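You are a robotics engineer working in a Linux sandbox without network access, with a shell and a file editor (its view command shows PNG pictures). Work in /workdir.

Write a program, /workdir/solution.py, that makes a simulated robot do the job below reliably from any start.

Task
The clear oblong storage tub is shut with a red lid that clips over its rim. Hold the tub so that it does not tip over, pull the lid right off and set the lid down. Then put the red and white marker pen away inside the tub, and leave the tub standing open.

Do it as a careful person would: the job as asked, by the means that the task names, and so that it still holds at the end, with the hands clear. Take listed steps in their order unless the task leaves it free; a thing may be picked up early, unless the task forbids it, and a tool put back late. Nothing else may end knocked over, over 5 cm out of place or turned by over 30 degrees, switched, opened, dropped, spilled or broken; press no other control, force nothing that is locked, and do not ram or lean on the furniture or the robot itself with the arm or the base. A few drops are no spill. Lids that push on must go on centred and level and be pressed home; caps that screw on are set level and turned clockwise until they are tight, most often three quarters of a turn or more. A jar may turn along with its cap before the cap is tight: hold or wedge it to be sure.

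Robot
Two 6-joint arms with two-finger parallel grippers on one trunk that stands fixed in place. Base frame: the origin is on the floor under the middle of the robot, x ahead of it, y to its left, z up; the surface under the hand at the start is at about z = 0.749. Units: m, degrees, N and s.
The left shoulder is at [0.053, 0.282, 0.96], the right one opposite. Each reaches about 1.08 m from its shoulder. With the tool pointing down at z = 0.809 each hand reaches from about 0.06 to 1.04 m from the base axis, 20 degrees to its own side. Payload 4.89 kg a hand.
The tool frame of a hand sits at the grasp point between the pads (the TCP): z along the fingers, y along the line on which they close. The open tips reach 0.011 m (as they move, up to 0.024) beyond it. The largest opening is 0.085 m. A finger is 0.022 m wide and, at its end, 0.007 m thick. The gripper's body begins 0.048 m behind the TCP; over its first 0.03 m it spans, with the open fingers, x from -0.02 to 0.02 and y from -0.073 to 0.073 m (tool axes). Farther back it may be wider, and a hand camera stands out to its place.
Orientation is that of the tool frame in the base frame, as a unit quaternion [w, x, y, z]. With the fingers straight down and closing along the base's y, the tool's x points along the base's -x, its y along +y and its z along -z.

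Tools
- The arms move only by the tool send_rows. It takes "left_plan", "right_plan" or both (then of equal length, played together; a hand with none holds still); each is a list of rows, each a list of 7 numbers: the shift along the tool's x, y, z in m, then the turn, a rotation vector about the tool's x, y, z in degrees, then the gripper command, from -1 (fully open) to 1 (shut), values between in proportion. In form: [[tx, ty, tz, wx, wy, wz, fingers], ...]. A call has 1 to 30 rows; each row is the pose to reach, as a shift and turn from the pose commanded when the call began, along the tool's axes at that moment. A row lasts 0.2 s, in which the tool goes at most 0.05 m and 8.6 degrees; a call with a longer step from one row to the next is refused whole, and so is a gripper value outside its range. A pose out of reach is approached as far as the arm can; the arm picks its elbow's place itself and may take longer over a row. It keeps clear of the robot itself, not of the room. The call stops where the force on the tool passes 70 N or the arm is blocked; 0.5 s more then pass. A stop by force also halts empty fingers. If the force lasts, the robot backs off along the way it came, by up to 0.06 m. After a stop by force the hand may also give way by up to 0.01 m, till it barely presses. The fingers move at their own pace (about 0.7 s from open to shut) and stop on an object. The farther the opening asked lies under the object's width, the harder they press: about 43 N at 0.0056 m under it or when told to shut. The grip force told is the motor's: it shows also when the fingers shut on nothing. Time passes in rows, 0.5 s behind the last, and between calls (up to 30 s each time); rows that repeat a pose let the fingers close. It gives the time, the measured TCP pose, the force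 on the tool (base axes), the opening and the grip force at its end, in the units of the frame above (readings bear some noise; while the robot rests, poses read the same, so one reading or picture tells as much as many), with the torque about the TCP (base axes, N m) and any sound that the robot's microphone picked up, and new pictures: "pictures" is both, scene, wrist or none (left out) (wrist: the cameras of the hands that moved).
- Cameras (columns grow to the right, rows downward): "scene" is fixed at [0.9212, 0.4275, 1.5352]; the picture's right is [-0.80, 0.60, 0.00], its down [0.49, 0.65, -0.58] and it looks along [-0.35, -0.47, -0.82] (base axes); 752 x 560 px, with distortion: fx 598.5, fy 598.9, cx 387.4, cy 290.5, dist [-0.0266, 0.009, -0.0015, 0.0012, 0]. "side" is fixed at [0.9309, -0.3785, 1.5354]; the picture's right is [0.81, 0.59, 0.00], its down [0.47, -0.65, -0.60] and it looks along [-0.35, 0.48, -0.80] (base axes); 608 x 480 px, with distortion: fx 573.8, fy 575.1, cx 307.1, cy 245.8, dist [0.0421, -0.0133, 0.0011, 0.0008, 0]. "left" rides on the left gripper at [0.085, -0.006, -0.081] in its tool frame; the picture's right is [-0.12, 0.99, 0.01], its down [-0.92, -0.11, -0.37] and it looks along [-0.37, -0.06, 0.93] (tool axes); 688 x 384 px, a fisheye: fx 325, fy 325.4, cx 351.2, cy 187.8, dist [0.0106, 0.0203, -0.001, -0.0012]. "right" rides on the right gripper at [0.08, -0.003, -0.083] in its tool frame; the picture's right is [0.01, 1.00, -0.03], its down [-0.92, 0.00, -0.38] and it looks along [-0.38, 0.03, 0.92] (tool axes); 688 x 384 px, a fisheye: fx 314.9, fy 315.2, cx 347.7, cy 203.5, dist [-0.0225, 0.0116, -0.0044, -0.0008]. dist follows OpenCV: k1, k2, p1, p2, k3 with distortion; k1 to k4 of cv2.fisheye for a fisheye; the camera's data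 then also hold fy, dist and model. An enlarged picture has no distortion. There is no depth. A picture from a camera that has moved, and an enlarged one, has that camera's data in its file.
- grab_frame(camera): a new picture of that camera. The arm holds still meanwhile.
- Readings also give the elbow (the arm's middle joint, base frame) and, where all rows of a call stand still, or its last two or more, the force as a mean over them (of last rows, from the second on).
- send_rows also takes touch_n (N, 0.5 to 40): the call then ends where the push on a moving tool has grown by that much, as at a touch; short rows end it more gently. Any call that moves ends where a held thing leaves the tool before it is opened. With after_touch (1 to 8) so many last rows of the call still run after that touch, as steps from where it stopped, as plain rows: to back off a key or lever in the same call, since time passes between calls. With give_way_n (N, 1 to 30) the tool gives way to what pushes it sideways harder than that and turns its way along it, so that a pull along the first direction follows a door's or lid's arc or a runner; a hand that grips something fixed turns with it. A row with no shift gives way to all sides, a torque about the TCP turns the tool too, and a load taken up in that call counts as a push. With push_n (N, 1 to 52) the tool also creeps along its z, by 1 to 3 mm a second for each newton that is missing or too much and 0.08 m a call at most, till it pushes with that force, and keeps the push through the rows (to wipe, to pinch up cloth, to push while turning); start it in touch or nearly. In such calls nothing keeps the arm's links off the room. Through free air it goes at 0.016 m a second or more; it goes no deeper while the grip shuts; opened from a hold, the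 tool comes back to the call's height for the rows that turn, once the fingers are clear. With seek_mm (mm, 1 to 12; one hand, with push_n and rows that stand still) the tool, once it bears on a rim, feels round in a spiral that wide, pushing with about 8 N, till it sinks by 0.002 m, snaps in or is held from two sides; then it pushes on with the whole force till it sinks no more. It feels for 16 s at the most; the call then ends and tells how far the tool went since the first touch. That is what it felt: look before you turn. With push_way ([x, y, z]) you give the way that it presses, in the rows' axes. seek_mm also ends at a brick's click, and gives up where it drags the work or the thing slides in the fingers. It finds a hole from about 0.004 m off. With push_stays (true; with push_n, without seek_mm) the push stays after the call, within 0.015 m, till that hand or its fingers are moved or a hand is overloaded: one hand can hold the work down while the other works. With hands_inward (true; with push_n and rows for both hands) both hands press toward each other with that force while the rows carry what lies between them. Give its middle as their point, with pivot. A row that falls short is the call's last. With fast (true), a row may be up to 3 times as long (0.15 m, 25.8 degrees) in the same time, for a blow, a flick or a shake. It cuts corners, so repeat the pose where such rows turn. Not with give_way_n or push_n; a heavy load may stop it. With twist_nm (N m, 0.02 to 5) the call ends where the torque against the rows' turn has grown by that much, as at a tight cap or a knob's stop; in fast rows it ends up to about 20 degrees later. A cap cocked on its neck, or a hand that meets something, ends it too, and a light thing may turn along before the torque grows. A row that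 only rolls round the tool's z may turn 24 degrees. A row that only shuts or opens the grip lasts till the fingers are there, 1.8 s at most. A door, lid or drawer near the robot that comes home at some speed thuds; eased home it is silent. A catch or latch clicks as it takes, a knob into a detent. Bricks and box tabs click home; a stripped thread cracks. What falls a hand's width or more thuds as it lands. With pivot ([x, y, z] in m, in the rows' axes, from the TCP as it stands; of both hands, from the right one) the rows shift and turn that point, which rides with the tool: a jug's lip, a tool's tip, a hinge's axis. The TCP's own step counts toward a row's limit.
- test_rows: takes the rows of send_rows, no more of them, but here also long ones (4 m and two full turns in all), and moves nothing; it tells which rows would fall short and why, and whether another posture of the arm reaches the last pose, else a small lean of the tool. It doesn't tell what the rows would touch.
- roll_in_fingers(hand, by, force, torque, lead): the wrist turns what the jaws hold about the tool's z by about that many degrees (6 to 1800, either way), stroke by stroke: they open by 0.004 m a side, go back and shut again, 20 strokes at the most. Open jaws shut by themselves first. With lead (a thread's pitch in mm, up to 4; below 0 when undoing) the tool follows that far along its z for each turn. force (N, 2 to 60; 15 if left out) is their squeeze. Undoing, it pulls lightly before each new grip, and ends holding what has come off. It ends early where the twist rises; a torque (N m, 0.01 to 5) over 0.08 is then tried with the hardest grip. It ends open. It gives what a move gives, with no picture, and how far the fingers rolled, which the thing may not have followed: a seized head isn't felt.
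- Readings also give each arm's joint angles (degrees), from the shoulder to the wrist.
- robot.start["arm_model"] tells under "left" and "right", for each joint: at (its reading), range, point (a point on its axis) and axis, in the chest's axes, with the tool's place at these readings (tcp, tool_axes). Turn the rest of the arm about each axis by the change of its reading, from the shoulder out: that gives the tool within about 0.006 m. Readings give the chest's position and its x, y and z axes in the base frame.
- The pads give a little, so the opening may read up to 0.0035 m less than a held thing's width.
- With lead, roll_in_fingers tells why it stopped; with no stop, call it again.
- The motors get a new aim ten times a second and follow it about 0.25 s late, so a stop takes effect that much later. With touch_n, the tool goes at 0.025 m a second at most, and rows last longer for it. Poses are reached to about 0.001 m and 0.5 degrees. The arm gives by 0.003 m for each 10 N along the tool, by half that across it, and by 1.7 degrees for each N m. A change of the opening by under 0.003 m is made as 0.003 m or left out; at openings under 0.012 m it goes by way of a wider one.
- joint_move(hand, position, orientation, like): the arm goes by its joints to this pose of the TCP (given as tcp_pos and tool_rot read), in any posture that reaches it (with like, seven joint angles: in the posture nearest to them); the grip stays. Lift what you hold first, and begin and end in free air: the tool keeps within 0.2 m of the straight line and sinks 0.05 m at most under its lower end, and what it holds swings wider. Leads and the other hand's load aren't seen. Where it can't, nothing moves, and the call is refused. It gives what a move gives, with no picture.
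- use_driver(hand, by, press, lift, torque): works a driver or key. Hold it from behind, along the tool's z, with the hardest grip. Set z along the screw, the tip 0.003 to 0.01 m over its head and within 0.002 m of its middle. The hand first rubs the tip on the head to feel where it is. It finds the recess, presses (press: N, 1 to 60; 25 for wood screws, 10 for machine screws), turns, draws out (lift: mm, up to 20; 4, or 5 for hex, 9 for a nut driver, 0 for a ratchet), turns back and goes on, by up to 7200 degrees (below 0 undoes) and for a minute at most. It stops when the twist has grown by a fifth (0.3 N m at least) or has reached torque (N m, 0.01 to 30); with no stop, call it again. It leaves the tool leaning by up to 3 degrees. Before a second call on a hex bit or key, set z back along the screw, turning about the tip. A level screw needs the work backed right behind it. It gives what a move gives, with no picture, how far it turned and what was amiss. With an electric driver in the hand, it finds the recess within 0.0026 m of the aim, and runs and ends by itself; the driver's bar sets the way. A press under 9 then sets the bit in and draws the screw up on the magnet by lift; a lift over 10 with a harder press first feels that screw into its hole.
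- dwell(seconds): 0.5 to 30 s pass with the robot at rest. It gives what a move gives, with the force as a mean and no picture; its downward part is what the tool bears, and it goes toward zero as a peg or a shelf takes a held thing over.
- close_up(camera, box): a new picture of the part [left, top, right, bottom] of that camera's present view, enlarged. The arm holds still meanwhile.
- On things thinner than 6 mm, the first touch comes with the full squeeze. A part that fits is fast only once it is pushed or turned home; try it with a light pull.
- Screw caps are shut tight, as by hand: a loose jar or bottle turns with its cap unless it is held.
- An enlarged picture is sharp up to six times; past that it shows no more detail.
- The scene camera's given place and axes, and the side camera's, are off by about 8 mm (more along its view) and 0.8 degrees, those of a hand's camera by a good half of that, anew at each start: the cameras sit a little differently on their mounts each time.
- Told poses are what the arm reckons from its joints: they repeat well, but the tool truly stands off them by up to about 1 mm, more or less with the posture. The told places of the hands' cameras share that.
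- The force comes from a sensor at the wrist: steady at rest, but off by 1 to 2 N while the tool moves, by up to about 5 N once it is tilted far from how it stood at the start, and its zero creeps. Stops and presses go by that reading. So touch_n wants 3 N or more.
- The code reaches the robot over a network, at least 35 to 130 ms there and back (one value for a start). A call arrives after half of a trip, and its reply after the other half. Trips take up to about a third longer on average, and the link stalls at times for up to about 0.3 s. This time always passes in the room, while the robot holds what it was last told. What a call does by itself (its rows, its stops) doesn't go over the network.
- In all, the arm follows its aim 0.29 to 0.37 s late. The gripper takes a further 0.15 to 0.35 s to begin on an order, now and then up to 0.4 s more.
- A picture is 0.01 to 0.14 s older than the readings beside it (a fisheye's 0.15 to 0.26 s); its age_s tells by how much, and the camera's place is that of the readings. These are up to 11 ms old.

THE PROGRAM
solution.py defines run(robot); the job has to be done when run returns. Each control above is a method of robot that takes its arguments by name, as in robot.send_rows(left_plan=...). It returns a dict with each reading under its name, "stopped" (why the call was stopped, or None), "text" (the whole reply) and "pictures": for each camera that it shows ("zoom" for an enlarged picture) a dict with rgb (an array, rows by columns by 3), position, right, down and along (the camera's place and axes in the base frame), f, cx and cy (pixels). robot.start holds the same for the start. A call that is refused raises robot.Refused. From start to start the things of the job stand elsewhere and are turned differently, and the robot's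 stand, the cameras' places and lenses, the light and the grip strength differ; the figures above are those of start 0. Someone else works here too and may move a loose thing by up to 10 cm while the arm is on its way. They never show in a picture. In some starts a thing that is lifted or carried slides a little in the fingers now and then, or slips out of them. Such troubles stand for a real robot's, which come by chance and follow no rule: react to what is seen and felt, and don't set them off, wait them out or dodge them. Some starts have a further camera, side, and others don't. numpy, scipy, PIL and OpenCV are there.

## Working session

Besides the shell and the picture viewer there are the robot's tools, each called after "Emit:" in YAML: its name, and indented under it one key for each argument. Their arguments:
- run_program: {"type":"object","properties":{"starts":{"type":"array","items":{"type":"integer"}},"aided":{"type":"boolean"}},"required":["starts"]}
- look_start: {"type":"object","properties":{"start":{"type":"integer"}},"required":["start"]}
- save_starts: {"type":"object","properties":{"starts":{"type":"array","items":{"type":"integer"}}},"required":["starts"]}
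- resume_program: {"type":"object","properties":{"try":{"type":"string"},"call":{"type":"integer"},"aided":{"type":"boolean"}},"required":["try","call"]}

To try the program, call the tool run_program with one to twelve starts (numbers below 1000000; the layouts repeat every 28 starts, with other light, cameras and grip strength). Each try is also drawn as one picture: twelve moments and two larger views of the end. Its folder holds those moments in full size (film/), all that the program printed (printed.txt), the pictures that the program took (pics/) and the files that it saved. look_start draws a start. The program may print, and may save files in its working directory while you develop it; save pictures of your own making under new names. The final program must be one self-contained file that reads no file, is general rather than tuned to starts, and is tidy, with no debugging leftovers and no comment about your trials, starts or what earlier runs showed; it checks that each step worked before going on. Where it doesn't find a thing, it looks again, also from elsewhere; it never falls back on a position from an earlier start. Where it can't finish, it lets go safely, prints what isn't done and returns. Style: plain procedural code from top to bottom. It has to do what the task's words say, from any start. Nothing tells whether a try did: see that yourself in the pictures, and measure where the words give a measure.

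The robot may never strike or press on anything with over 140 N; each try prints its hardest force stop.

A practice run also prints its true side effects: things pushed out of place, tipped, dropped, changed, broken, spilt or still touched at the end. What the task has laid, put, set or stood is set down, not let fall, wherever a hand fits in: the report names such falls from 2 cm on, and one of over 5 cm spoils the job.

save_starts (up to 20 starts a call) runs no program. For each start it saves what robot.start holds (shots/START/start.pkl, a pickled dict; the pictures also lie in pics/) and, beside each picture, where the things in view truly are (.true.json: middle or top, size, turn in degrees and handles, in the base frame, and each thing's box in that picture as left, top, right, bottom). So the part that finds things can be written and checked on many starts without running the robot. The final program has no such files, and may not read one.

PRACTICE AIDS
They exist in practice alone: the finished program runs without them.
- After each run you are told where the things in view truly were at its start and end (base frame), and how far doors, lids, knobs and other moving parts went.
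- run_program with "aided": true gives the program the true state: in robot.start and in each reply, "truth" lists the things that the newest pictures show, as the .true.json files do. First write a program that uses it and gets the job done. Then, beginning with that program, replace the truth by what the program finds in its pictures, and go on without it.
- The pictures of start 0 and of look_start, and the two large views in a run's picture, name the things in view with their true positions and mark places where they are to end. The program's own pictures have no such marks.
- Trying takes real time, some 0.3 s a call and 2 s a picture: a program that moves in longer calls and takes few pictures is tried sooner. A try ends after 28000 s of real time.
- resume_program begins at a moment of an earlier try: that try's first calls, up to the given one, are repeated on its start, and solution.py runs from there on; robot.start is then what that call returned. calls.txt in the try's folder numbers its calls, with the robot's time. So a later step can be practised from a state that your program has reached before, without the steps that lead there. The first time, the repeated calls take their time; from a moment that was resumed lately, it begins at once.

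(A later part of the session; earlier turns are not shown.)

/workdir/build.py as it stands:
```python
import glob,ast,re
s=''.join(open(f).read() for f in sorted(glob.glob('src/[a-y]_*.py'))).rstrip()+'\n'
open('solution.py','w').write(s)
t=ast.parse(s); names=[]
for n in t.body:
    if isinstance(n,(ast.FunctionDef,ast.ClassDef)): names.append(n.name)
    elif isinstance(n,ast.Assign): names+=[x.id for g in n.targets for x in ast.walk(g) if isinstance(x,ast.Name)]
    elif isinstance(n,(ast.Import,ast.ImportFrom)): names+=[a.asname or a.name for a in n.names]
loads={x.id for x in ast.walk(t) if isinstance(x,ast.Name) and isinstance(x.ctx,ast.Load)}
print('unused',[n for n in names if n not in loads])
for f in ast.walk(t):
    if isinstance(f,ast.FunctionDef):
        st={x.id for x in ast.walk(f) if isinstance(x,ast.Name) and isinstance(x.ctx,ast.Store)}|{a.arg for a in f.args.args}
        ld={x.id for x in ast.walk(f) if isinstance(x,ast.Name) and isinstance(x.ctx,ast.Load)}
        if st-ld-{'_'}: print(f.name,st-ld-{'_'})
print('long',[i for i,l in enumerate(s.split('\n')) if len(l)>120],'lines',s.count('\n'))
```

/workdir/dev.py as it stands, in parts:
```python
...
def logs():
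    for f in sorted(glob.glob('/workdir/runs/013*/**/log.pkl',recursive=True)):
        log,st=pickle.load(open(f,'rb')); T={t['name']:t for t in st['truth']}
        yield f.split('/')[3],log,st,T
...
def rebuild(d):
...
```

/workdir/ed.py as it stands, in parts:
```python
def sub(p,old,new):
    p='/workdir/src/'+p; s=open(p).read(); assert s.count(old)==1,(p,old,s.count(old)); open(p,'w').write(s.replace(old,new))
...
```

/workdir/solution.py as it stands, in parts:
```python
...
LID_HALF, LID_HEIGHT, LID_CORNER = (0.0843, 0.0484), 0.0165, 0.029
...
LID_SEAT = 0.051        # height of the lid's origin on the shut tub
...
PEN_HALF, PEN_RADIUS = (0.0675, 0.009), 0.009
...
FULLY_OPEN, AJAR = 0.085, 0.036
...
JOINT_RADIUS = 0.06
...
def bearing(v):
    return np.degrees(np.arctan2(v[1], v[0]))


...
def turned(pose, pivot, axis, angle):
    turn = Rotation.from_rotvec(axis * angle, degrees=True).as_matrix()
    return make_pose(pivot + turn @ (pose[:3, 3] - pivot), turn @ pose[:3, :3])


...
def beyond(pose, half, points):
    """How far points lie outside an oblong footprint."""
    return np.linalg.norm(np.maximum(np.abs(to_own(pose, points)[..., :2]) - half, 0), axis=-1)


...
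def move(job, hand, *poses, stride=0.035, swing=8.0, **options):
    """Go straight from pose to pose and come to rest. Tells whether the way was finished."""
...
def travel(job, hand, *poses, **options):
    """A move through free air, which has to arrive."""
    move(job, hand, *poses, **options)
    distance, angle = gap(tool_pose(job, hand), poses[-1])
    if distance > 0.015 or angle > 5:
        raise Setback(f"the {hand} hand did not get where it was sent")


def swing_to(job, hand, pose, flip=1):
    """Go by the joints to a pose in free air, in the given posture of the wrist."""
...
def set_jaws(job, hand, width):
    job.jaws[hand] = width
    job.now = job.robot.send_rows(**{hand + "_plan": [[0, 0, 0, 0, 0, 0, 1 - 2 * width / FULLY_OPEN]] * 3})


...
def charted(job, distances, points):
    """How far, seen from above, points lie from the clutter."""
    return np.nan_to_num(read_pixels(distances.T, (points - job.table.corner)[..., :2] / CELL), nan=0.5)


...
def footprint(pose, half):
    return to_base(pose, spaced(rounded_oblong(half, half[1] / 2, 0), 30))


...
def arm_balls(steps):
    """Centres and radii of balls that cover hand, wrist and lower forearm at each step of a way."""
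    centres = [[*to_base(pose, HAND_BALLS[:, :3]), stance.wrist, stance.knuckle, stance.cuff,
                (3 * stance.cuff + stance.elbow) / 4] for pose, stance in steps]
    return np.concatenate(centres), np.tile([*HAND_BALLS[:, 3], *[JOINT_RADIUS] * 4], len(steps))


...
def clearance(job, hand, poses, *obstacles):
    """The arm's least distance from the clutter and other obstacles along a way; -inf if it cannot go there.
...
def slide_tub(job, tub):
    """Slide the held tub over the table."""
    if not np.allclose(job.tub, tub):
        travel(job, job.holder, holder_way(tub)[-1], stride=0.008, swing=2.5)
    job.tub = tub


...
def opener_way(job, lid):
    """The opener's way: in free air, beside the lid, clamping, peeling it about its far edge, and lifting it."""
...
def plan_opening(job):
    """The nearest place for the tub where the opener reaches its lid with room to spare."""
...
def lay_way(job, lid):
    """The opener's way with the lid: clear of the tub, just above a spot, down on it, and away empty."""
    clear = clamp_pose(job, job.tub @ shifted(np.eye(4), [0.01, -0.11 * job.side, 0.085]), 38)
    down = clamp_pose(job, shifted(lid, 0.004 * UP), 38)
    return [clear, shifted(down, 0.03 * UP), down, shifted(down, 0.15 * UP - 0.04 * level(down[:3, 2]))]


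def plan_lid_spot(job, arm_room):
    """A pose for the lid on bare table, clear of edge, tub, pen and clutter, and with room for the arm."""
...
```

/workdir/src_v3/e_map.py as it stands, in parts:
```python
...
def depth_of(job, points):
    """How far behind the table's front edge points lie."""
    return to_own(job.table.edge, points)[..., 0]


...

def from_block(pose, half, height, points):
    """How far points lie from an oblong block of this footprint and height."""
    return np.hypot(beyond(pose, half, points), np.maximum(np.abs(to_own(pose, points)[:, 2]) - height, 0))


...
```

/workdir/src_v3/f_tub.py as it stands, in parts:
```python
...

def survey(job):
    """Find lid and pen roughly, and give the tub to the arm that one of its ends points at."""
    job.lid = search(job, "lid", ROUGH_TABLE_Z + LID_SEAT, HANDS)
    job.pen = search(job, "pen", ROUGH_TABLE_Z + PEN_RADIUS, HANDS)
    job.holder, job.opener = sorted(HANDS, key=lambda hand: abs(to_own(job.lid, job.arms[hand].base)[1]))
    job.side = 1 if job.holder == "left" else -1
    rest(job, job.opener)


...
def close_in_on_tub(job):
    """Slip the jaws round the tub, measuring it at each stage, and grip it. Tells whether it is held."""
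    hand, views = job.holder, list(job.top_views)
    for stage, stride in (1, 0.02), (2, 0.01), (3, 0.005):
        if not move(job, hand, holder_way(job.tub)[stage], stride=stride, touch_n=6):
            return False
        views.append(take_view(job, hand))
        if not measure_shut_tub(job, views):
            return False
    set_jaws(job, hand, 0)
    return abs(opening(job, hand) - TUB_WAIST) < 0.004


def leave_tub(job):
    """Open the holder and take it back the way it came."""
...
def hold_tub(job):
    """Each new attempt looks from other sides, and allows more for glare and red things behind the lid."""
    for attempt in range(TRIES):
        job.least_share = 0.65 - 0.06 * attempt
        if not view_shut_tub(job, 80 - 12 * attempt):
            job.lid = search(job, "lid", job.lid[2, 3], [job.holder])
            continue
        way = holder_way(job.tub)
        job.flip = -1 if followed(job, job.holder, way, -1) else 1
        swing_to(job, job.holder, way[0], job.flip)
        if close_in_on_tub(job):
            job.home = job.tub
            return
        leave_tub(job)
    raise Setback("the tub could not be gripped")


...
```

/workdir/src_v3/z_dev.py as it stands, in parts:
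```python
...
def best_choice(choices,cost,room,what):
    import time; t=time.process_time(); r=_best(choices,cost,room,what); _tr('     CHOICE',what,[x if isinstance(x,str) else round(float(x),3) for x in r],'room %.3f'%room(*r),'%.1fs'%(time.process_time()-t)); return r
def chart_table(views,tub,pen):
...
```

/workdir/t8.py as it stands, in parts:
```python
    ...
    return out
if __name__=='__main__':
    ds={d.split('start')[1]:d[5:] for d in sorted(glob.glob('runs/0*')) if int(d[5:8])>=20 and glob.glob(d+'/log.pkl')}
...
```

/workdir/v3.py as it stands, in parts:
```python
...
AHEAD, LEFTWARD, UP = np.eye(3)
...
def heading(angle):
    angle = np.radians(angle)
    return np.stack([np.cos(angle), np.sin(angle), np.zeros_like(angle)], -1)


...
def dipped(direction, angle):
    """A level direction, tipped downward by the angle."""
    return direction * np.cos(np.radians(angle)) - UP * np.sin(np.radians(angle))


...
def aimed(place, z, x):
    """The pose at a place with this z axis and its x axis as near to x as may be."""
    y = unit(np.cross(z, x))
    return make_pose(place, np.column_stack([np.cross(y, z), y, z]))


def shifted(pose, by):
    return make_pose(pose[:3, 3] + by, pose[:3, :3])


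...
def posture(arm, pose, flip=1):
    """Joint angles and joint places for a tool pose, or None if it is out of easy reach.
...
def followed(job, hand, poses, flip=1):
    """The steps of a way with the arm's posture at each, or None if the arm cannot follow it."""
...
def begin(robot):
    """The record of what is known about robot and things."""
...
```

Emit:
run_program:
  starts: [23]
  aided: true

```text
start 23: the program ran to its end; ended at 9 s after 25 calls; force stops 0; side effects: none; picture: runs/038_start23/film.png
truly, at the start (base frame, m): trimmings tub middle [0.527, 0.623, 0.779], turned 9.0 degrees; marker pen middle [0.552, 0.303, 0.757], turned -14.0 degrees; lid middle [0.527, 0.623, 0.808], turned 9.0 degrees; small spray bottle trigger middle [0.68, 0.298, 0.929], turned to -0.0 degrees (shut 0.0, open 20.0); hand vacuum power button middle [0.725, -0.069, 0.9], slid to -0.0 (shut 0.0, open 0.002); hand vacuum middle [0.728, 0.011, 0.824], turned -92.0 degrees; small spray bottle middle [0.7, 0.275, 0.861], turned -49.0 degrees; box lid middle [0.746, 0.437, 0.841], turned -140.0 degrees; gift box middle [0.746, 0.437, 0.795], turned -140.0 degrees; gold sequin jar cap middle [0.796, 0.57, 0.822], turned -77.0 degrees; gold sequin jar middle [0.796, 0.57, 0.786], turned -77.0 degrees
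truly, at the end (base frame, m): trimmings tub middle [0.527, 0.623, 0.779], turned 9.0 degrees; marker pen middle [0.552, 0.303, 0.757], turned -14.0 degrees; lid middle [0.527, 0.623, 0.808], turned 9.0 degrees; box lid middle [0.746, 0.437, 0.841], turned -140.0 degrees; gold sequin jar cap middle [0.796, 0.57, 0.822], turned -77.0 degrees; ball of twine middle [0.689, 0.864, 0.784], turned -112.0 degrees; gift box middle [0.746, 0.437, 0.795], turned -140.0 degrees; gold sequin jar middle [0.796, 0.57, 0.786], turned -77.0 degrees; small spray bottle trigger middle [0.68, 0.298, 0.929], turned to -0.0 degrees (shut 0.0, open 20.0)
truly, parts that move: small spray bottle trigger turns from 0 (shut) to 20 (open) degrees: -0 at the start, -0 to -0 on the way, -0 at the end; hand vacuum power button slides from 0 (shut) to 2 (open) mm: -0 at the start, -0 to -0 on the way, -0 at the end
```

```bash
cd /workdir && wc runs/038_start23/probe.txt; head -c 5000 runs/038_start23/probe.txt
```

```text
  20 1013 5028 runs/038_start23/probe.txt
10 24 -0.09 -20 left hand would fall short: row 7, 8, 9 (row 7: the arm would meet the robot's body; short by 0.01 m and 0.0 degrees; no clear posture reaches the last pose from here; it does with the tool turned by [6.0, 1.0, 14.0] degrees about the base axes)
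10 24 -0.09 0 left hand would fall short: row 7, 8, 9 (row 7: the arm would meet the robot's body; short by 0.01 m and 0.0 degrees; no clear posture reaches the last pose from here; it does with the tool turned by [6.0, 1.0, 14.0] degrees about the base axes)
10 24 -0.09 20 left hand would fall short: row 8, 9 (row 8: the arm would meet the robot's body; short by 0.012 m and 0.0 degrees; no clear posture reaches the last pose from here; it does with the tool turned by [-6.0, -1.0, -14.0] degrees about the base axes)
10 24 -0.09 40 left hand would fall short: row 9 (row 9: the arm would meet the robot's body; short by 0.011 m and 0.0 degrees; no clear posture reaches the last pose from here; it does with the tool turned by [-6.0, -1.0, -14.0] degrees about the base axes)
10 24 -0.09 60 left hand would fall short: row 8, 9 (row 8: the arm would meet the robot's body; short by 0.012 m and 0.0 degrees; no clear posture reaches the last pose from here; it does with the tool turned by [-6.0, -1.0, -14.0] degrees about the base axes)
-20 24 -0.09 -20 left hand would fall short: row 7, 8, 9 (row 7: the arm would meet the robot's body; short by 0.009 m and 0.0 degrees; no clear posture reaches the last pose from here; it does with the tool turned by [-6.0, 2.0, -14.0] degrees about the base axes)
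-20 24 -0.09 0 left hand would fall short: row 8, 9 (row 8: the arm would meet the robot's body; short by 0.008 m and 0.0 degrees; no clear posture reaches the last pose from here; it does with the tool turned by [-6.0, 2.0, -14.0] degrees about the base axes)
-20 24 -0.09 20 left hand would fall short: row 8, 9 (row 8: the arm would meet the robot's body; short by 0.004 m and 0.0 degrees; no clear posture reaches the last pose from here; it does with the tool turned by [-6.0, 2.0, -14.0] degrees about the base axes)
-20 24 -0.09 40 left hand would fall short: row 7, 8, 9 (row 7: the arm would meet the robot's body; short by 0.008 m and 0.0 degrees; no clear posture reaches the last pose from here; it does with the tool turned by [-6.0, 2.0, -14.0] degrees about the base axes)
-20 24 -0.09 60 left hand would fall short: row 6, 7, 8, 9 (row 6: the arm would meet the robot's body; short by 0.012 m and 0.0 degrees; no clear posture reaches the last pose from here; it does with the tool turned by [-6.0, 2.0, -14.0] degrees about the base axes)
10 50 0.0 -20 left hand would fall short: row 5, 6, 7, 8, 9 (row 5: the arm would meet the robot's body; short by 0.005 m and 0.0 degrees; no clear posture reaches the last pose from here; it does with the tool turned by [-3.0, 15.0, 0.0] degrees about the base axes)
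10 50 0.0 0 left hand would fall short: row 5, 6, 7, 8, 9 (row 5: the arm would meet the robot's body; short by 0.004 m and 0.0 degrees; no clear posture reaches the last pose from here; it does with the tool turned by [-10.0, 9.0, -7.0] degrees about the base axes)
10 50 0.0 20 left hand would fall short: row 6, 7, 8, 9 (row 6: the arm would meet the robot's body; short by 0.01 m and 0.0 degrees; no clear posture reaches the last pose from here; it does with the tool turned by [-10.0, 9.0, -7.0] degrees about the base axes)
10 50 0.0 40 left hand would fall short: row 6, 7, 8, 9 (row 6: the arm would meet the robot's body; short by 0.006 m and 0.0 degrees; no clear posture reaches the last pose from here; it does with the tool turned by [-11.0, -2.0, -10.0] degrees about the base axes)
10 50 0.0 60 left hand would fall short: row 6, 7, 8, 9 (row 6: the arm would meet the robot's body; short by 0.006 m and 0.0 degrees; no clear posture reaches the last pose from here; it does with the tool turned by [-11.0, -2.0, -10.0] degrees about the base axes)
10 55 0.15 -20 every row is in reach
10 55 0.15 0 left hand would fall short: row 9 (row 9: the arm would meet the robot's body; short by 0.004 m and 0.0 degrees; no clear posture reaches the last pose from here; it does with the tool turned by [12.0, 2.0, 9.0] degrees about the base axes)
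10 55 0.15 20 left hand would fall short: row 9 (row 9: the arm would meet the robot's body; short by 0.008 m and 0.0 degrees; no clear posture reaches the last pose from here; it does with the tool turned by [12.0, 2.0, 9.0] degrees about the base axes)
10 55 0.15 40 left hand would fall short: row 9 (row 9: the arm would meet the robot's body; short by 0.012 m and 0.0 degrees; no clear posture reaches the last pose from here; it does with the tool turned by [-10.0, 9.0, -6.0] degrees about the base axes)
10 55 0.15 60 left hand would fall short: row 6, 7, 8, 9 (row 6: the arm would meet the robot's body; short by 0.004 m and 0.0 degrees; no clear posture reaches the last pose from here; it does with the tool turned by [-3.0, 15.0, 0.0] d
```

```bash
cd /workdir && ls runs/038_start23/film runs/038_start23/pics | head -40
```

```text
runs/038_start23/film:
00_0s.png
01_0s.png
02_7s.png
03_7s.png
04_7s.png
05_7s.png
06_9s.png
07_9s.png
08_9s.png
09_9s.png
10_9s.png
11_9s.png

runs/038_start23/pics:
000_left.json
000_left.png
000_right.json
000_right.png
000_scene.json
000_scene.png
000_side.json
000_side.png
026_scene.json
026_scene.png
```

```bash
cd /workdir && for n in 9 37 65 93 2 10; do grep -h "edge" $(ls runs/0*_start$n/trace.txt | tail -1) | head -1; done
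cat > t11.py <<'EOF'
from dev import *
import collections
st=pickle.load(open('shots/0/start.pkl','rb'))
job=begin(SimpleNamespace(start=st)); arm=job.arms['left']
def way(tub,back,steep):
    grip=aimed([-0.05,0,0.021],dipped(AHEAD,24),UP); s=aimed([-0.05,0,0.021],dipped(AHEAD,24+steep),UP)
    return [tub@p for p in (shifted(s,[-back,0,0.16]),shifted(s,[-back,0,0.06]),shifted(s,[-min(back,0.075),0,0]),grip)]
OPT=[(-1,.095,0),(-1,.055,0),(-1,.055,12),(-1,.055,24),(1,.095,0),(1,.055,0),(1,.055,12),(1,.055,24)]
for yaw in (-35,-25,-15,-5,5,15,25):
    print('yaw',yaw)
    for x in (0.48,0.5,0.52,0.55,0.58,0.62):
        row=''
        for y in np.arange(0.3,0.78,0.02):
            tub=aimed(np.array([x,y,.749]),UP,heading(yaw))
            k=[i for i,(f,b,s) in enumerate(OPT) if followed(job,'left',way(tub,b,s),f)]
            row+=str(k[0]) if k else '.'
        print('   ',x,'\t',row)
tub=aimed(np.array([.544,.635,.749]),UP,heading(-20))
for p in way(tub,.095,0): s=posture(arm,p,1); print(s.wrist,s.knuckle,s.cuff,s.elbow)
EOF
python t11.py
```

```text
     edge [0.4935 0.6092 0.741 ] yaw -6.0 pitch 0.0 tub depth 0.078
     edge [0.4896 0.6114 0.7402] yaw -6.2 pitch 0.0 tub depth 0.082
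     edge [0.4899 0.6103 0.74  ] yaw -6.4 pitch 0.0 tub depth 0.082
     edge [0.4895 0.6098 0.7411] yaw -5.9 pitch 0.0 tub depth 0.082
     edge [0.7994 0.3183 0.7557] yaw -39.4 pitch 0.0 tub depth 0.082
     edge [0.8203 0.0603 0.7551] yaw -51.3 pitch 0.0 tub depth 0.078
yaw -35
    0.48 	 .33200122333444444444444
    0.5 	 321000112233344444444444
    0.52 	 110000111223344444444444
    0.55 	 000000001122234444444444
    0.58 	 000000000111223444444444
    0.62 	 000000000001122444444444
yaw -25
    0.48 	 ......320112223334444444
    0.5 	 ....33200011122233444444
    0.52 	 333321100001112223444444
    0.55 	 221110000000011122344444
    0.58 	 110000000000001112234444
    0.62 	 000000000000000001122444
yaw -15
    0.48 	 .........320001112222334
    0.5 	 ........3210000111122234
    0.52 	 3....3332100000001111223
    0.55 	 233322211000000000011112
    0.58 	 111111100000000000000011
    0.62 	 000000000000000000000000
yaw -5
    0.48 	 ............321000000111
    0.5 	 ...........3210000000000
    0.52 	 33.......332210000000000
    0.55 	 223333332221100000000000
    0.58 	 111222221110000000000000
    0.62 	 001111100000000000000000
yaw 5
    0.48 	 3..............321000000
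    0.5 	 23...........33210000000
    0.52 	 2233.......3332110000000
    0.55 	 112223333332221100000000
    0.58 	 001112222211110000000000
    0.62 	 000000111110000000000000
yaw 15
    0.48 	 0023............33211000
    0.5 	 00123..........332210000
    0.52 	 00012333....333322110000
    0.55 	 000011222333222211100000
    0.58 	 000000111111111110000000
    0.62 	 000000000000000000000000
yaw 25
    0.48 	 0000023..........3332110
    0.5 	 000000233......333221110
    0.52 	 000000112333333332211100
    0.55 	 000000001112222211110000
    0.58 	 000000000001111111000000
    0.62 	 000000000000000000000000
[0.1999 0.7602 1.0285] [0.1986 0.6796 1.0876] [0.0646 0.6818 1.0876] [0.0604 0.4266 1.385 ]
[0.1999 0.7602 0.9285] [0.1986 0.6796 0.9876] [0.0646 0.6818 0.9876] [0.0626 0.5617 1.3607]
[0.2187 0.7534 0.8685] [0.2126 0.6684 0.9208] [0.0789 0.6781 0.9208] [0.0774 0.6572 1.3122]
[0.2892 0.7277 0.8685] [0.2616 0.6328 0.8832] [0.1329 0.6702 0.8832] [0.14   0.6946 1.2744]
```

```bash
cd /workdir && cat hook_tub.py; echo ------; cat hook_pinch.py; echo -----; cat hook_drop.py; echo ----; cat src/zz_plan.py; cat sh.sh ev.sh; grep -n "holder_way\|job.flip" src/*.py
```

```text
_G=[]
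def _PLAN(g): _G.append(g); return []
_ci=close_in_on_tub
def close_in_on_tub(job):
    if _G:
        g=_G.pop(); lid,tub=job.lid,job.tub; _ci(job)
        for _ in range(100):
            st=np.r_[heading(g.uniform(-80,80))*g.uniform(0.05,0.1),0,0,g.uniform(-20,20)]; st[0]=min(st[0],0.06); new=stepped(job.tub,st)
            if followed(job,job.holder,holder_way(new),job.flip): break
        slide_tub(job,new); leave_tub(job); _tr('DEV MOVED TUB',st)
        job.lid,job.tub=lid,tub; travel(job,job.holder,holder_way(tub)[0])
    return _ci(job)
------
_G=[]
def _PLAN(g): _G.append(g); return []
_pp=plan_pinch
def plan_pinch(job,bar,others=(),obstacles=()):
    others=list(others)
    if _G and others:
        g=_G.pop(); _tr('would be',_pp(job,bar,others,obstacles))
        for i in g.permutation(len(others)):
            c=others[i]
            if c[2]<-35 and clearance(job,c[0],pinch_way(job,bar,*c[1:]),*obstacles)>0.015: _tr('DEV PINCH',c); return c
    return _pp(job,bar,others,obstacles)
-----
def _PLAN(g): return [['lay_lid/move', int(g.integers(1,9))], ['put_pen_in/move', -int(g.integers(5,11))]]
----
def _PLAN(g): return []
# usage: sh.sh run start [from-pattern]
grep -v "sight\|take_view\|view_from_above\|   fit " /workdir/runs/$1_start$2/trace.txt | grep -A300 "${3:-DROPS}" | sed 's/stow_pen\///; s/set_lid_down\///; s/ F \[[^]]*\]//; s/ t [0-9.]* / /; s/STOP stopped in row \([0-9]*\) ([a-z]* hand): the force on the tool changed.*/TOUCH \1/' | cut -c1-165
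r=$1; shift
for n in "$@"; do echo == $n; grep "DEV DROP\|left the tool\|LOCATED\|move_lid/set_jaws\|push_tub/move\|pinch_pen/set_jaws\|let_pen_go.*STOP\|CHOICE set\|CHOICE fetch" runs/${r}_start$n/trace.txt | sed 's/stow_pen\///; s/advance_pen\///; s/set_lid_down\///; s/ F \[[^]]*\]//; s/ t [0-9.]* / /; s/STOP stopped in row \([0-9]*\) ([a-z]* hand): the force on the tool changed.*/TOUCH \1/; s/LOCATED \(...\) .*| true/\1/' | cut -c1-115 | head -30; done
src/f_tub.py:3:def holder_way(tub):
src/f_tub.py:49:        if not move(job, hand, holder_way(job.tub)[stage], stride=stride, touch_n=6):
src/f_tub.py:61:    free, _, front, _ = holder_way(job.tub)
src/f_tub.py:74:        way = holder_way(job.tub)
src/f_tub.py:75:        job.flip = -1 if followed(job, job.holder, way, -1) else 1
src/f_tub.py:76:        swing_to(job, job.holder, way[0], job.flip)
src/f_tub.py:87:        travel(job, job.holder, holder_way(tub)[-1], stride=0.008, swing=2.5)
src/g_lid.py:47:        slide = [holder_way(job.home)[-1], holder_way(tub)[-1]]
src/g_lid.py:48:        if arm_room == -np.inf or not followed(job, job.holder, slide, job.flip):
src/g_lid.py:136:    centres, radii = arm_balls(followed(job, job.holder, holder_way(job.tub)[-1:], job.flip))
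```

```bash
cd /workdir && python - <<'EOF'
from ed import *
s=open('src/f_tub.py').read()
a=s.index('def holder_way'); b=s.index('def survey')
s=s[:a]+'''# The holder's run-ins, as length and added steepness of the hand. Short, steep ones keep the wrist off the shoulder.
RUN_INS = [(0.095, 0), (0.055, 0), (0.055, 12), (0.055, 24)]


def tub_grip(tub, steeper=0):
    """The holder's pose with its jaws round the tub's near end, under the lid."""
    return tub @ aimed([-0.05, 0, 0.021], dipped(AHEAD, 24 + steeper), UP)


def holder_way(job):
    """The holder's way to the tub: in free air, looking, in front of it, and gripping."""
    length, steeper = job.run_in
    stands = np.array([[-length, 0, 0.16], [-length, 0, 0.06], [-min(length, 0.075), 0, 0]]) @ job.tub[:3, :3].T
    return [*(shifted(tub_grip(job.tub, steeper), by) for by in stands), tub_grip(job.tub)]


def plan_run_in(job):
    """Choose the first posture and run-in that the holder can follow. Tells whether there is one."""
    for flip, run_in in product((-1, 1), RUN_INS):
        job.flip, job.run_in = flip, run_in
        if followed(job, job.holder, holder_way(job), flip):
            return True
    return False


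def nudge_tub(job):
    """Push the shut tub by its near end a little farther from the robot."""
    hand, along = job.holder, job.tub[:3, 0]
    touch = job.tub @ aimed([-0.095, 0, 0.045], dipped(AHEAD, 70), -AHEAD)
    before = shifted(touch, -0.02 * along)
    swing_to(job, hand, shifted(before, 0.12 * UP))
    job.jaws[hand] = 0.018
    move(job, hand, before, shifted(touch, 0.035 * along), stride=0.004, touch_n=6)
    travel(job, hand, shifted(before, 0.12 * UP), stride=0.01)
    set_jaws(job, hand, FULLY_OPEN)


'''+s[b:]
open('src/f_tub.py','w').write(s)
sub('f_tub.py','holder_way(job.tub)[stage]','holder_way(job)[stage]')
sub('f_tub.py','front, _ = holder_way(job.tub)','front, _ = holder_way(job)')
sub('f_tub.py','holder_way(tub)[-1]','tub_grip(tub)')
sub('f_tub.py','''            continue
        way = holder_way(job.tub)
        job.flip = -1 if followed(job, job.holder, way, -1) else 1
        swing_to(job, job.holder, way[0], job.flip)
        if close_in_on_tub(job):
            job.home = job.tub
            return
        leave_tub(job)
''','''        elif not plan_run_in(job):
            nudge_tub(job)
        elif not close_in_on_tub(job):
            leave_tub(job)
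        else:
            job.home = job.tub
            return
''')
sub('f_tub.py','''list(job.top_views)
''','''list(job.top_views)
    swing_to(job, hand, holder_way(job)[0], job.flip)
''')
sub('g_lid.py','''        slide = [holder_way(job.home)[-1], holder_way(tub)[-1]]
        if arm_room == -np.inf or not followed(job, job.holder, slide, job.flip):
            return -np.inf
''','''        slide = arm_room > -np.inf and followed(job, job.holder, [tub_grip(job.home), tub_grip(tub)], job.flip)
        if not slide or wrist_meets_table(job, slide):
            return -np.inf
''')
sub('g_lid.py','holder_way(job.tub)[-1:]','[tub_grip(job.tub)]')
sub('e_map.py','''def from_block(''','''def wrist_meets_table(job, steps):
    joints = np.array([[stance.knuckle, stance.cuff] for _, stance in steps])
    return np.maximum(joints[..., 2] - job.tub[2, 3], -depth_of(job, joints)).min() < JOINT_RADIUS + 0.01


def from_block(''')
EOF
python build.py; cat src/*.py > solution.py
```

```text
unused ['run']
long [] lines 1287
```

Emit:
run_program:
  starts: [23,27]
  aided: true

```text
start 23: the program ran to its end; ended at 187 s after 100 calls; force stops 0; side effects: none; picture: runs/039_start23/film.png
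truly, at the start (base frame, m): trimmings tub middle [0.527, 0.623, 0.779], turned 9.0 degrees; marker pen middle [0.552, 0.303, 0.757], turned -14.0 degrees; lid middle [0.527, 0.623, 0.808], turned 9.0 degrees; small spray bottle trigger middle [0.68, 0.298, 0.929], turned to -0.0 degrees (shut 0.0, open 20.0); hand vacuum power button middle [0.725, -0.069, 0.9], slid to -0.0 (shut 0.0, open 0.002); hand vacuum middle [0.728, 0.011, 0.824], turned -92.0 degrees; small spray bottle middle [0.7, 0.275, 0.861], turned -49.0 degrees; box lid middle [0.746, 0.437, 0.841], turned -140.0 degrees; gift box middle [0.746, 0.437, 0.795], turned -140.0 degrees; gold sequin jar cap middle [0.796, 0.57, 0.822], turned -77.0 degrees; gold sequin jar middle [0.796, 0.57, 0.786], turned -77.0 degrees
truly, at the end (base frame, m): trimmings tub middle [0.529, 0.624, 0.779], turned 9.0 degrees; marker pen middle [0.532, 0.618, 0.761], turned 8.0 degrees; small spray bottle trigger middle [0.68, 0.298, 0.929], turned to -0.0 degrees (shut 0.0, open 20.0); lid middle [0.537, 0.2, 0.762], turned -5.0 degrees; small spray bottle middle [0.7, 0.275, 0.861], turned -49.0 degrees; box lid middle [0.746, 0.437, 0.841], turned -140.0 degrees
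truly, parts that move: small spray bottle trigger turns from 0 (shut) to 20 (open) degrees: -0 at the start, -0 to -0 on the way, -0 at the end; hand vacuum power button slides from 0 (shut) to 2 (open) mm: -0 at the start, -0 to -0 on the way, -0 at the end; kitchen scale tare button slides from 0 (shut) to 2 (open) mm: -0 at the start, -0 to -0 on the way, -0 at the end; ink pad lid turns from 0 (shut) to 178 (open) degrees: -0 at the start, -0 to -0 on the way, -0 at the end
The lid lies on the table, and the pen is inside the open tub.

start 27: the program ran to its end; ended at 232 s after 110 calls; force stops 0; side effects: none; picture: runs/039_start27/film.png
truly, at the start (base frame, m): trimmings tub middle [0.544, 0.635, 0.779], turned -20.0 degrees; marker pen middle [0.679, 0.53, 0.758], turned 81.0 degrees; lid middle [0.544, 0.635, 0.808], turned -20.0 degrees; hand vacuum power button middle [0.735, -0.066, 0.901], slid to -0.0 (shut 0.0, open 0.002); small spray bottle trigger middle [0.746, 0.267, 0.929], turned to -0.0 degrees (shut 0.0, open 20.0); hand vacuum middle [0.741, 0.014, 0.825], turned -95.0 degrees; small spray bottle middle [0.776, 0.272, 0.861], turned 11.0 degrees; box lid middle [0.779, 0.426, 0.845], turned -95.0 degrees
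truly, at the end (base frame, m): trimmings tub middle [0.601, 0.712, 0.779], turned -18.0 degrees; marker pen middle [0.603, 0.714, 0.762], turned 162.0 degrees; lid middle [0.559, 0.358, 0.762], turned -3.0 degrees; small spray bottle trigger middle [0.746, 0.267, 0.929], turned to -0.0 degrees (shut 0.0, open 20.0)
truly, parts that move: hand vacuum power button slides from 0 (shut) to 2 (open) mm: -0 at the start, -0 to -0 on the way, -0 at the end; small spray bottle trigger turns from 0 (shut) to 20 (open) degrees: -0 at the start, -0 to -0 on the way, -0 at the end; kitchen scale tare button slides from 0 (shut) to 2 (open) mm: -0 at the start, -0 to -0 on the way, -0 at the end; top pedestal drawer slides from 0 (shut) to 455 (open) mm: 0 at the start, 0 to 0 on the way, 0 at the end; ink pad lid turns from 0 (shut) to 178 (open) degrees: -0 at the start, -0 to -0 on the way, -0 at the end; glue gun power key slides from 0 (shut) to 2 (open) mm: -0 at the start, -0 to -0 on the way, -0 at the end
The lid lies on the table, and the pen is inside the open tub.
```

```bash
cd /workdir && grep "fit lid\|CHOICE\|edge\|close_in\|slide_tub" runs/039_start23/trace.txt | cut -c1-190; echo; sh sh.sh 039 27 CHOICE | head -70;  grep "tub" runs/039_start27/trace.txt | grep "sight\|fit" | cut -c1-170
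```

```text
     fit lid 3 [0.5269 0.6241 0.8041] yaw 9.2 pitch 0.0 share 0.97 [ 0.0015  0.0019  0.0053 -0.1511  0.1115  0.009 ] | true [0.527, 0.623, 0.808] 9.0 tilt 0 z [0.799, 0.816]
14 hold_tub/close_in_on_tub/swing_to l t 19.9 [0.4233, 0.6075, 0.9344] F [3.9, 0.5, -3.3] w 0.0851  
16 hold_tub/close_in_on_tub/move l t 26.1 [0.4231, 0.6077, 0.8343] F [3.7, 0.8, -3.3] w 0.0851  
17 hold_tub/close_in_on_tub/take_view left
     fit lid 4 [0.527  0.6236 0.7994] yaw 9.1 pitch 0.0 share 0.97 [ 0.0006 -0.0003  0.0094 -0.1267  0.1694 -0.0172] | true [0.527, 0.623, 0.808] 9.0 tilt 0 z [0.799, 0.816]
18 hold_tub/close_in_on_tub/move l t 29.9 [0.423, 0.6062, 0.769] F [3.5, 0.2, -3.2] w 0.0851  
19 hold_tub/close_in_on_tub/take_view left
     fit lid 5 [0.5269 0.6234 0.7994] yaw 9.1 pitch 0.0 share 0.98 [ 0.0004 -0.0007  0.0096 -0.2047  0.1807 -0.0285] | true [0.527, 0.623, 0.808] 9.0 tilt 0 z [0.799, 0.816]
20 hold_tub/close_in_on_tub/move l t 33.6 [0.4781, 0.616, 0.7701] F [3.6, 0.9, -3.6] w 0.0851  
21 hold_tub/close_in_on_tub/take_view left
     fit lid 6 [0.5269 0.6233 0.7995] yaw 9.0 pitch 0.0 share 0.97 [ 0.0001 -0.0011  0.0096 -0.2933  0.2102  0.0152] | true [0.527, 0.623, 0.808] 9.0 tilt 0 z [0.799, 0.816]
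22 hold_tub/close_in_on_tub/set_jaws l t 36.4 [0.4777, 0.6159, 0.7702] F [2.9, 1.1, 0.9] w 0.0774  
     edge [0.4532 0.6292 0.7485] yaw -4.5 pitch 0.0 tub depth 0.074
     CHOICE reach the lid with the other hand [0.08, 0.0, -10.0] room 0.042 0.1s
26 pull_lid_off/slide_tub/travel/move l t 43.7 [0.4704, 0.5452, 0.77] F [3.8, 1.7, 1.9] w 0.0774  
     CHOICE set the lid down [0.36, 0.12, 0.0] room 0.024 0.1s
47 set_lid_down/release_tub/slide_tub/travel/move l t 94.1 [0.478, 0.6156, 0.7695] F [3.6, -0.2, -3.4] w 0.0771  
     CHOICE reach down to a loose thing ['left', -1.0, 0.0, 0.0, 0.0] room 0.024 0.0s
     CHOICE reach down to a loose thing ['left', -1.0, 0.0, 0.0, 0.0] room 0.020 0.0s
     CHOICE bring the pen to the tub [-1.0, 0.0] room 0.022 0.0s

     CHOICE reach the lid with the other hand [0.1, 0.0, 0.0] room 0.029 0.1s
26 pull_lid_off/slide_tub/travel/move l [0.4899, 0.5526, 0.7691] w 0.0773  
27 pull_lid_off/swing_to r [0.4666, 0.3712, 1.0098] w 0.0851  
29 pull_lid_off/travel/move r [0.5043, 0.4428, 0.8386] w 0.0359  
30 pull_lid_off/clamp_lid/move r [0.5175, 0.4801, 0.8155] w 0.0359  
31 pull_lid_off/clamp_lid/move r [0.5191, 0.4857, 0.8133] w 0.0274 TOUCH 10
32 pull_lid_off/clamp_lid/set_jaws r [0.5188, 0.4845, 0.8161] w 0.0204  
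33 pull_lid_off/move r [0.5252, 0.5001, 0.8719] w 0.0204  ['heard: pop']
     CHOICE set the lid down [0.18, 0.12, 0.0] room 0.026 0.1s
36 lay_lid/move r [0.558, 0.3, 0.8054] w 0.0204  
37 lay_lid/move r [0.5586, 0.2991, 0.7779] w 0.0204 TOUCH 18
38 withdraw_opener/unclamp/move r [0.5588, 0.304, 0.7841] w 0.0359  
39 withdraw_opener/unclamp/travel/move r [0.5556, 0.2642, 0.7851] w 0.0359  
40 withdraw_opener/move r [0.5561, 0.2632, 0.9281] w 0.0359  
41 withdraw_opener/set_jaws r [0.5561, 0.2632, 0.928] w 0.0851  
42 withdraw_opener/look_down/swing_to r [0.3656, 0.3416, 1.0566] w 0.0851  
45 withdraw_opener/rest/swing_to r [0.3893, -0.4201, 1.1001] w 0.0851  
47 release_tub/slide_tub/travel/move l [0.4978, 0.6515, 0.7689] w 0.0773  
48 release_tub/leave_tub/set_jaws l [0.4979, 0.6514, 0.7689] w 0.0851  
49 release_tub/leave_tub/travel/move l [0.4465, 0.6713, 0.7683] w 0.0851  
50 release_tub/leave_tub/travel/move l [0.4462, 0.6713, 0.9291] w 0.0851  
     LOCATED pen [0.6787 0.5303 0.7557] yaw 81.0 pitch 1.4 tilt 1 | true [0.679, 0.53, 0.758] 81.0 tilt 0 z [0.749, 0.767]
     CHOICE reach down to a loose thing ['left', 1.0, 15.0, -5.0, 0.0] room 0.015 0.1s
60 advance_pen/pinch_pen/hover_over/swing_to l [0.5568, 0.5532, 0.8952] w 0.0851  
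62 advance_pen/pinch_pen/hover_over/travel/move l [0.6769, 0.5441, 0.8057] w 0.0355  
     close [0.6789 0.5313 0.7568] yaw 81.0 pitch -0.0 | true [0.679, 0.53, 0.758] 81.0 tilt 0 z [0.749, 0.767]
64 advance_pen/pinch_pen/reach_down/move l [0.6775, 0.5354, 0.777] w 0.0355 TOUCH 14
     close [0.6787 0.5313 0.7568] yaw 81.0 pitch 0.0 | true [0.679, 0.53, 0.758] 81.0 tilt 0 z [0.749, 0.767]
66 advance_pen/pinch_pen/set_jaws l [0.6775, 0.5354, 0.7775] w 0.0166  
     CHOICE bring the pen to the tub [-1.0, 0.0] room 0.013 0.1s
67 advance_pen/put_pen_in/move l [0.5469, 0.595, 0.8617] w 0.0166  
68 advance_pen/put_pen_in/move l [0.5392, 0.6361, 0.8626] w 0.0166  
     close [0.5432 0.6346 0.8418] yaw 160.3 pitch -0.0 | true [0.543, 0.636, 0.843] 161.0 tilt 5 z [0.833, 0.853]
70 advance_pen/put_pen_in/move l [0.6641, 0.536, 0.8401] w 0.0166  
71 advance_pen/put_pen_in/move l [0.6772, 0.5349, 0.8255] w 0.0166  
72 advance_pen/put_pen_in/let_pen_go/move l [0.6771, 0.5352, 0.7775] w 0.0166  
73 advance_pen/put_pen_in/let_pen_go/move l [0.677, 0.5357, 0.7797] w 0.0237  
74 advance_pen/rise_open/move l [0.5565, 0.5445, 0.8974] w 0.0237  
75 advance_pen/rise_open/set_jaws l [0.5565, 0.5445, 0.8975] w 0.0851  
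     LOCATED pen [0.6783 0.5303 0.7557] yaw 81.1 pitch 1.0 tilt 1 | true [0.678, 0.53, 0.758] 81.0 tilt 0 z [0.749, 0.767]
     CHOICE reach down to a loose thing ['left', 1.0, 10.0, -10.0, 0.0] room 0.019 0.1s
85 advance_pen/pinch_pen/hover_over/swing_to l [0.5566, 0.5488, 0.897] w 0.0851  
87 advance_pen/pinch_pen/hover_over/travel/move l [0.6711, 0.5399, 0.8056] w 0.0363  
     close [0.6784 0.5313 0.7568] yaw 81.1 pitch -0.0 | true [0.678, 0.53, 0.758] 81.0 tilt 0 z [0.749, 0.767]
89 advance_pen/pinch_pen/reach_down/move l [0.6751, 0.5341, 0.7784] w 0.0363 TOUCH 14
     close [0.6782 0.5311 0.7568] yaw 81.3 pitch 0.0 | true [0.678, 0.53, 0.758] 81.0 tilt 0 z [0.749, 0.767]
91 advance_pen/pinch_pen/set_jaws l [0.6751, 0.5341, 0.7785] w 0.0166  
     CHOICE bring the pen to the tub [-1.0, 0.0] room 0.013 0.1s
92 advance_pen/put_pen_in/move l [0.5709, 0.604, 0.8299] w 0.0166  
93 advance_pen/put_pen_in/move l [0.5985, 0.7121, 0.8642] w 0.0166  
     close [0.602  0.7105 0.8422] yaw 162.7 pitch -0.1 | true [0.601, 0.712, 0.844] 163.0 tilt 10 z [0.833, 0.854]
95 advance_pen/put_pen_in/move l [0.5996, 0.7126, 0.8227] w 0.0166  
96 advance_pen/put_pen_in/let_pen_go/move l [0.5992, 0.7125, 0.7907] w 0.0166 TOUCH 21
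97 advance_pen/put_pen_in/let_pen_go/move l [0.5992, 0.7126, 0.792] w 0.0237  
98 advance_pen/rise_open/move l [0.5692, 0.7147, 0.8986] w 0.0237  
99 advance_pen/rise_open/set_jaws l [0.5692, 0.7146, 0.8985] w 0.0851  
     LOCATED pen [0.6044 0.7124 0.7589] yaw 161.4 pitch 0.7 tilt 1 | true [0.603, 0.714, 0.762] 162.0 tilt 18 z [0.75, 0.773]
109 rest/swing_to l [0.3897, 0.4198, 1.0996] w 0.0851  
     sight tub 1.00 [0.5442 0.6339 0.7478] yaw 160.0 pitch 0.0 | true [0.544, 0.634, 0.779] -20.0 tilt 0 z [0.749, 0.81]
     fit tub 1 [0.5386 0.6399 0.7478] yaw -19.5 pitch 0.0 share 0.19  | true [0.601, 0.711, 0.779] -17.0 tilt 0 z [0.749, 0.81]
     sight tub 1.00 [0.6023 0.711  0.7478] yaw 162.5 pitch 0.0 | true [0.601, 0.711, 0.779] -17.0 tilt 0 z [0.749, 0.81]
     fit tub 1 [0.6028 0.7108 0.7478] yaw -17.5 pitch 0.0 share 0.78  | true [0.601, 0.711, 0.779] -17.0 tilt 0 z [0.749, 0.81]
     sight tub 1.00 [0.6022 0.7118 0.7478] yaw 162.4 pitch 0.0 | true [0.601, 0.712, 0.779] -18.0 tilt 0 z [0.749, 0.81]
```

View /workdir/runs/039_start23/film.png

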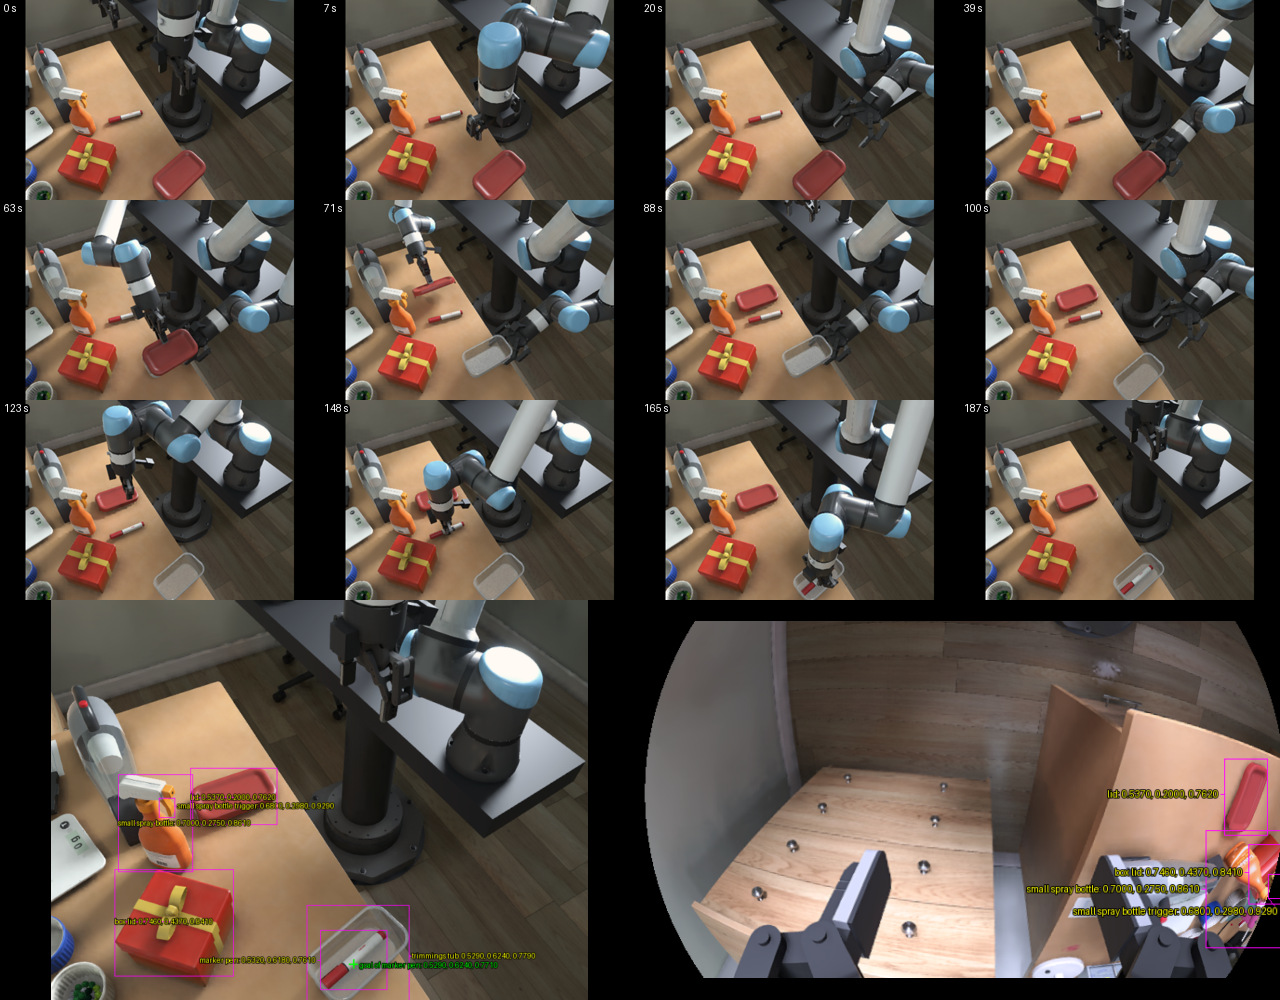

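```bash
cd /workdir && cat > t12.py <<'EOF'
from dev import *
from multiprocessing import Pool
import collections
def work(d):
    try: job=rebuild(d)
    except Exception as e: return d,[repr(e)]
    g=np.random.default_rng(0); home=job.tub; out=[]; ok=collections.Counter()
    for k in range(40):
        tub=shifted(turned(home,home[:3,3],UP,g.uniform(-12,12)),heading(g.uniform(0,360))*g.uniform(0.04,0.1))
        if depth_of(job,tub[:3,3])<0.06 or beyond(tub,LID_HALF,footprint(job.pen,PEN_HALF)).min()<0.01 or charted(job,job.table.from_any,footprint(tub,LID_HALF)).min()<0: continue
        job.tub=tub; n=0; desc=f'{tub[:2,3].round(2)} {bearing(tub[:3,0]):.0f}'
        while not plan_run_in(job) and n<4: job.tub=shifted(job.tub,0.035*tub[:3,0]); n+=1
        if n==4: out.append(desc+' NO RUN-IN'); continue
        if wrist_meets_table(job,followed(job,'left',holder_way(job),job.flip)): out.append(desc+' WRIST LOW')
        job.home=job.tub; ok[(n,job.flip,RUN_INS.index(job.run_in))]+=1
        try:
            t=plan_opening(job); r=clearance(job,job.opener,opener_way(job,shifted(t,LID_SEAT*UP)))
            if r<0: out.append(desc+' room %.3f'%r)
            job.tub=t
            centres, radii = arm_balls(followed(job, job.holder, [tub_grip(job.tub)], job.flip))
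            room=lambda lid: clearance(job, 'right', lay_way(job, lid), lambda points: (cdist(points, centres) - radii).min(1))
            r=room(plan_lid_spot(job,room))
            if r<-0.01: out.append(desc+' lay room %.3f'%r)
        except Setback as e: out.append(desc+f' {n} {job.flip} {job.run_in} '+str(e))
    return d,[dict(ok)]+out
if __name__=='__main__':
    ds={}
    for d in sorted(glob.glob('runs/0*')):
        if int(d[5:8])>=16 and glob.glob(d+'/log.pkl') and 'DEV' not in open(d+'/trace.txt').read() and 'edge' in open(d+'/trace.txt').read() and '| true' in open(d+'/trace.txt').read(): ds[int(d.split('start')[1])%28]=d[5:]
    if sys.argv[1:]: ds={k:v for k,v in ds.items() if str(k) in sys.argv[1:]}
    with Pool() as p:
        for d,out in p.map(work,[ds[k] for k in sorted(ds)],1): print(d,*out[:7],len(out)-1,sep=' | ')
EOF
time python t12.py
cat > hook_cramp.py <<'EOF'
_G=[]
def _PLAN(g): _G.append(g); return []
_ht,_pr=hold_tub,plan_run_in
_N=[]
def plan_run_in(job):
    r=_pr(job) and not (_N and _N.pop()); _tr('RUN-IN',r,job.flip,job.run_in); return r
def hold_tub(job):
    g=_G.pop(); _ht(job); lid=job.lid
    for d in np.arange(0.1,0,-0.01):
        new=shifted(job.tub,np.array([-0.15*d,-d,0]))
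        if followed(job,job.holder,[tub_grip(new)],job.flip): break
    slide_tub(job,new); job.run_in=RUN_INS[-1]; leave_tub(job); _tr('DEV MOVED TUB',d); job.lid=lid
    _N.append(g.random()<0.5)
    _ht(job)
EOF
cat src/*.py hook_cramp.py > solution.py
```

```text
024_start56 | {(0, -1, 0): 23, (0, 1, 0): 1} | 0
017_start29 | {(0, -1, 0): 24} | 0
017_start30 | {(0, 1, 0): 8, (0, -1, 0): 8} | [0.85 0.19] -54 room -0.007 | [0.85 0.19] -54 lay room -0.021 | [0.83 0.19] -45 room -0.011 | [0.83 0.19] -45 lay room -0.051 | [0.85 0.18] -59 room -0.007 | [0.85 0.18] -59 lay room -0.046 | 6
016_start4 | {(0, -1, 0): 22, (0, 1, 0): 1} | 0
017_start6 | {(0, -1, 0): 23, (0, 1, 0): 1} | 0
017_start7 | {(0, -1, 0): 25} | 0
017_start8 | {(0, -1, 0): 27} | 0
029_start93 | {(0, -1, 0): 21, (0, -1, 1): 3} | 0
017_start10 | {(0, 1, 0): 3, (0, -1, 0): 22} | 0
017_start11 | {(0, -1, 0): 23, (0, 1, 0): 1} | 0
017_start12 | {(0, -1, 0): 24} | 0
017_start13 | {(0, -1, 0): 24} | 0
036_start42 | {(0, -1, 0): 26} | 0
036_start43 | {(0, -1, 0): 13} | 0
036_start44 | {(0, -1, 0): 19} | 0
030_start73 | {(0, -1, 0): 22, (0, 1, 0): 1} | 0
036_start46 | {(0, -1, 0): 24} | 0
036_start19 | {(0, 1, 0): 4, (0, -1, 0): 17} | 0
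036_start48 | {(0, 1, 0): 14, (0, -1, 0): 11} | 0
036_start49 | {(0, -1, 0): 24, (0, 1, 0): 1} | 0
033_start50 | {(0, 1, 0): 6, (0, -1, 0): 14} | 0
039_start23 | {(0, -1, 0): 16, (0, -1, 1): 4, (0, -1, 3): 2, (0, -1, 2): 2} | 0
039_start27 | {(0, -1, 1): 2, (0, -1, 0): 8, (0, -1, 2): 4, (0, -1, 3): 1} | 0
real	6m30.707s
user	12m48.995s
sys	0m1.410s
```

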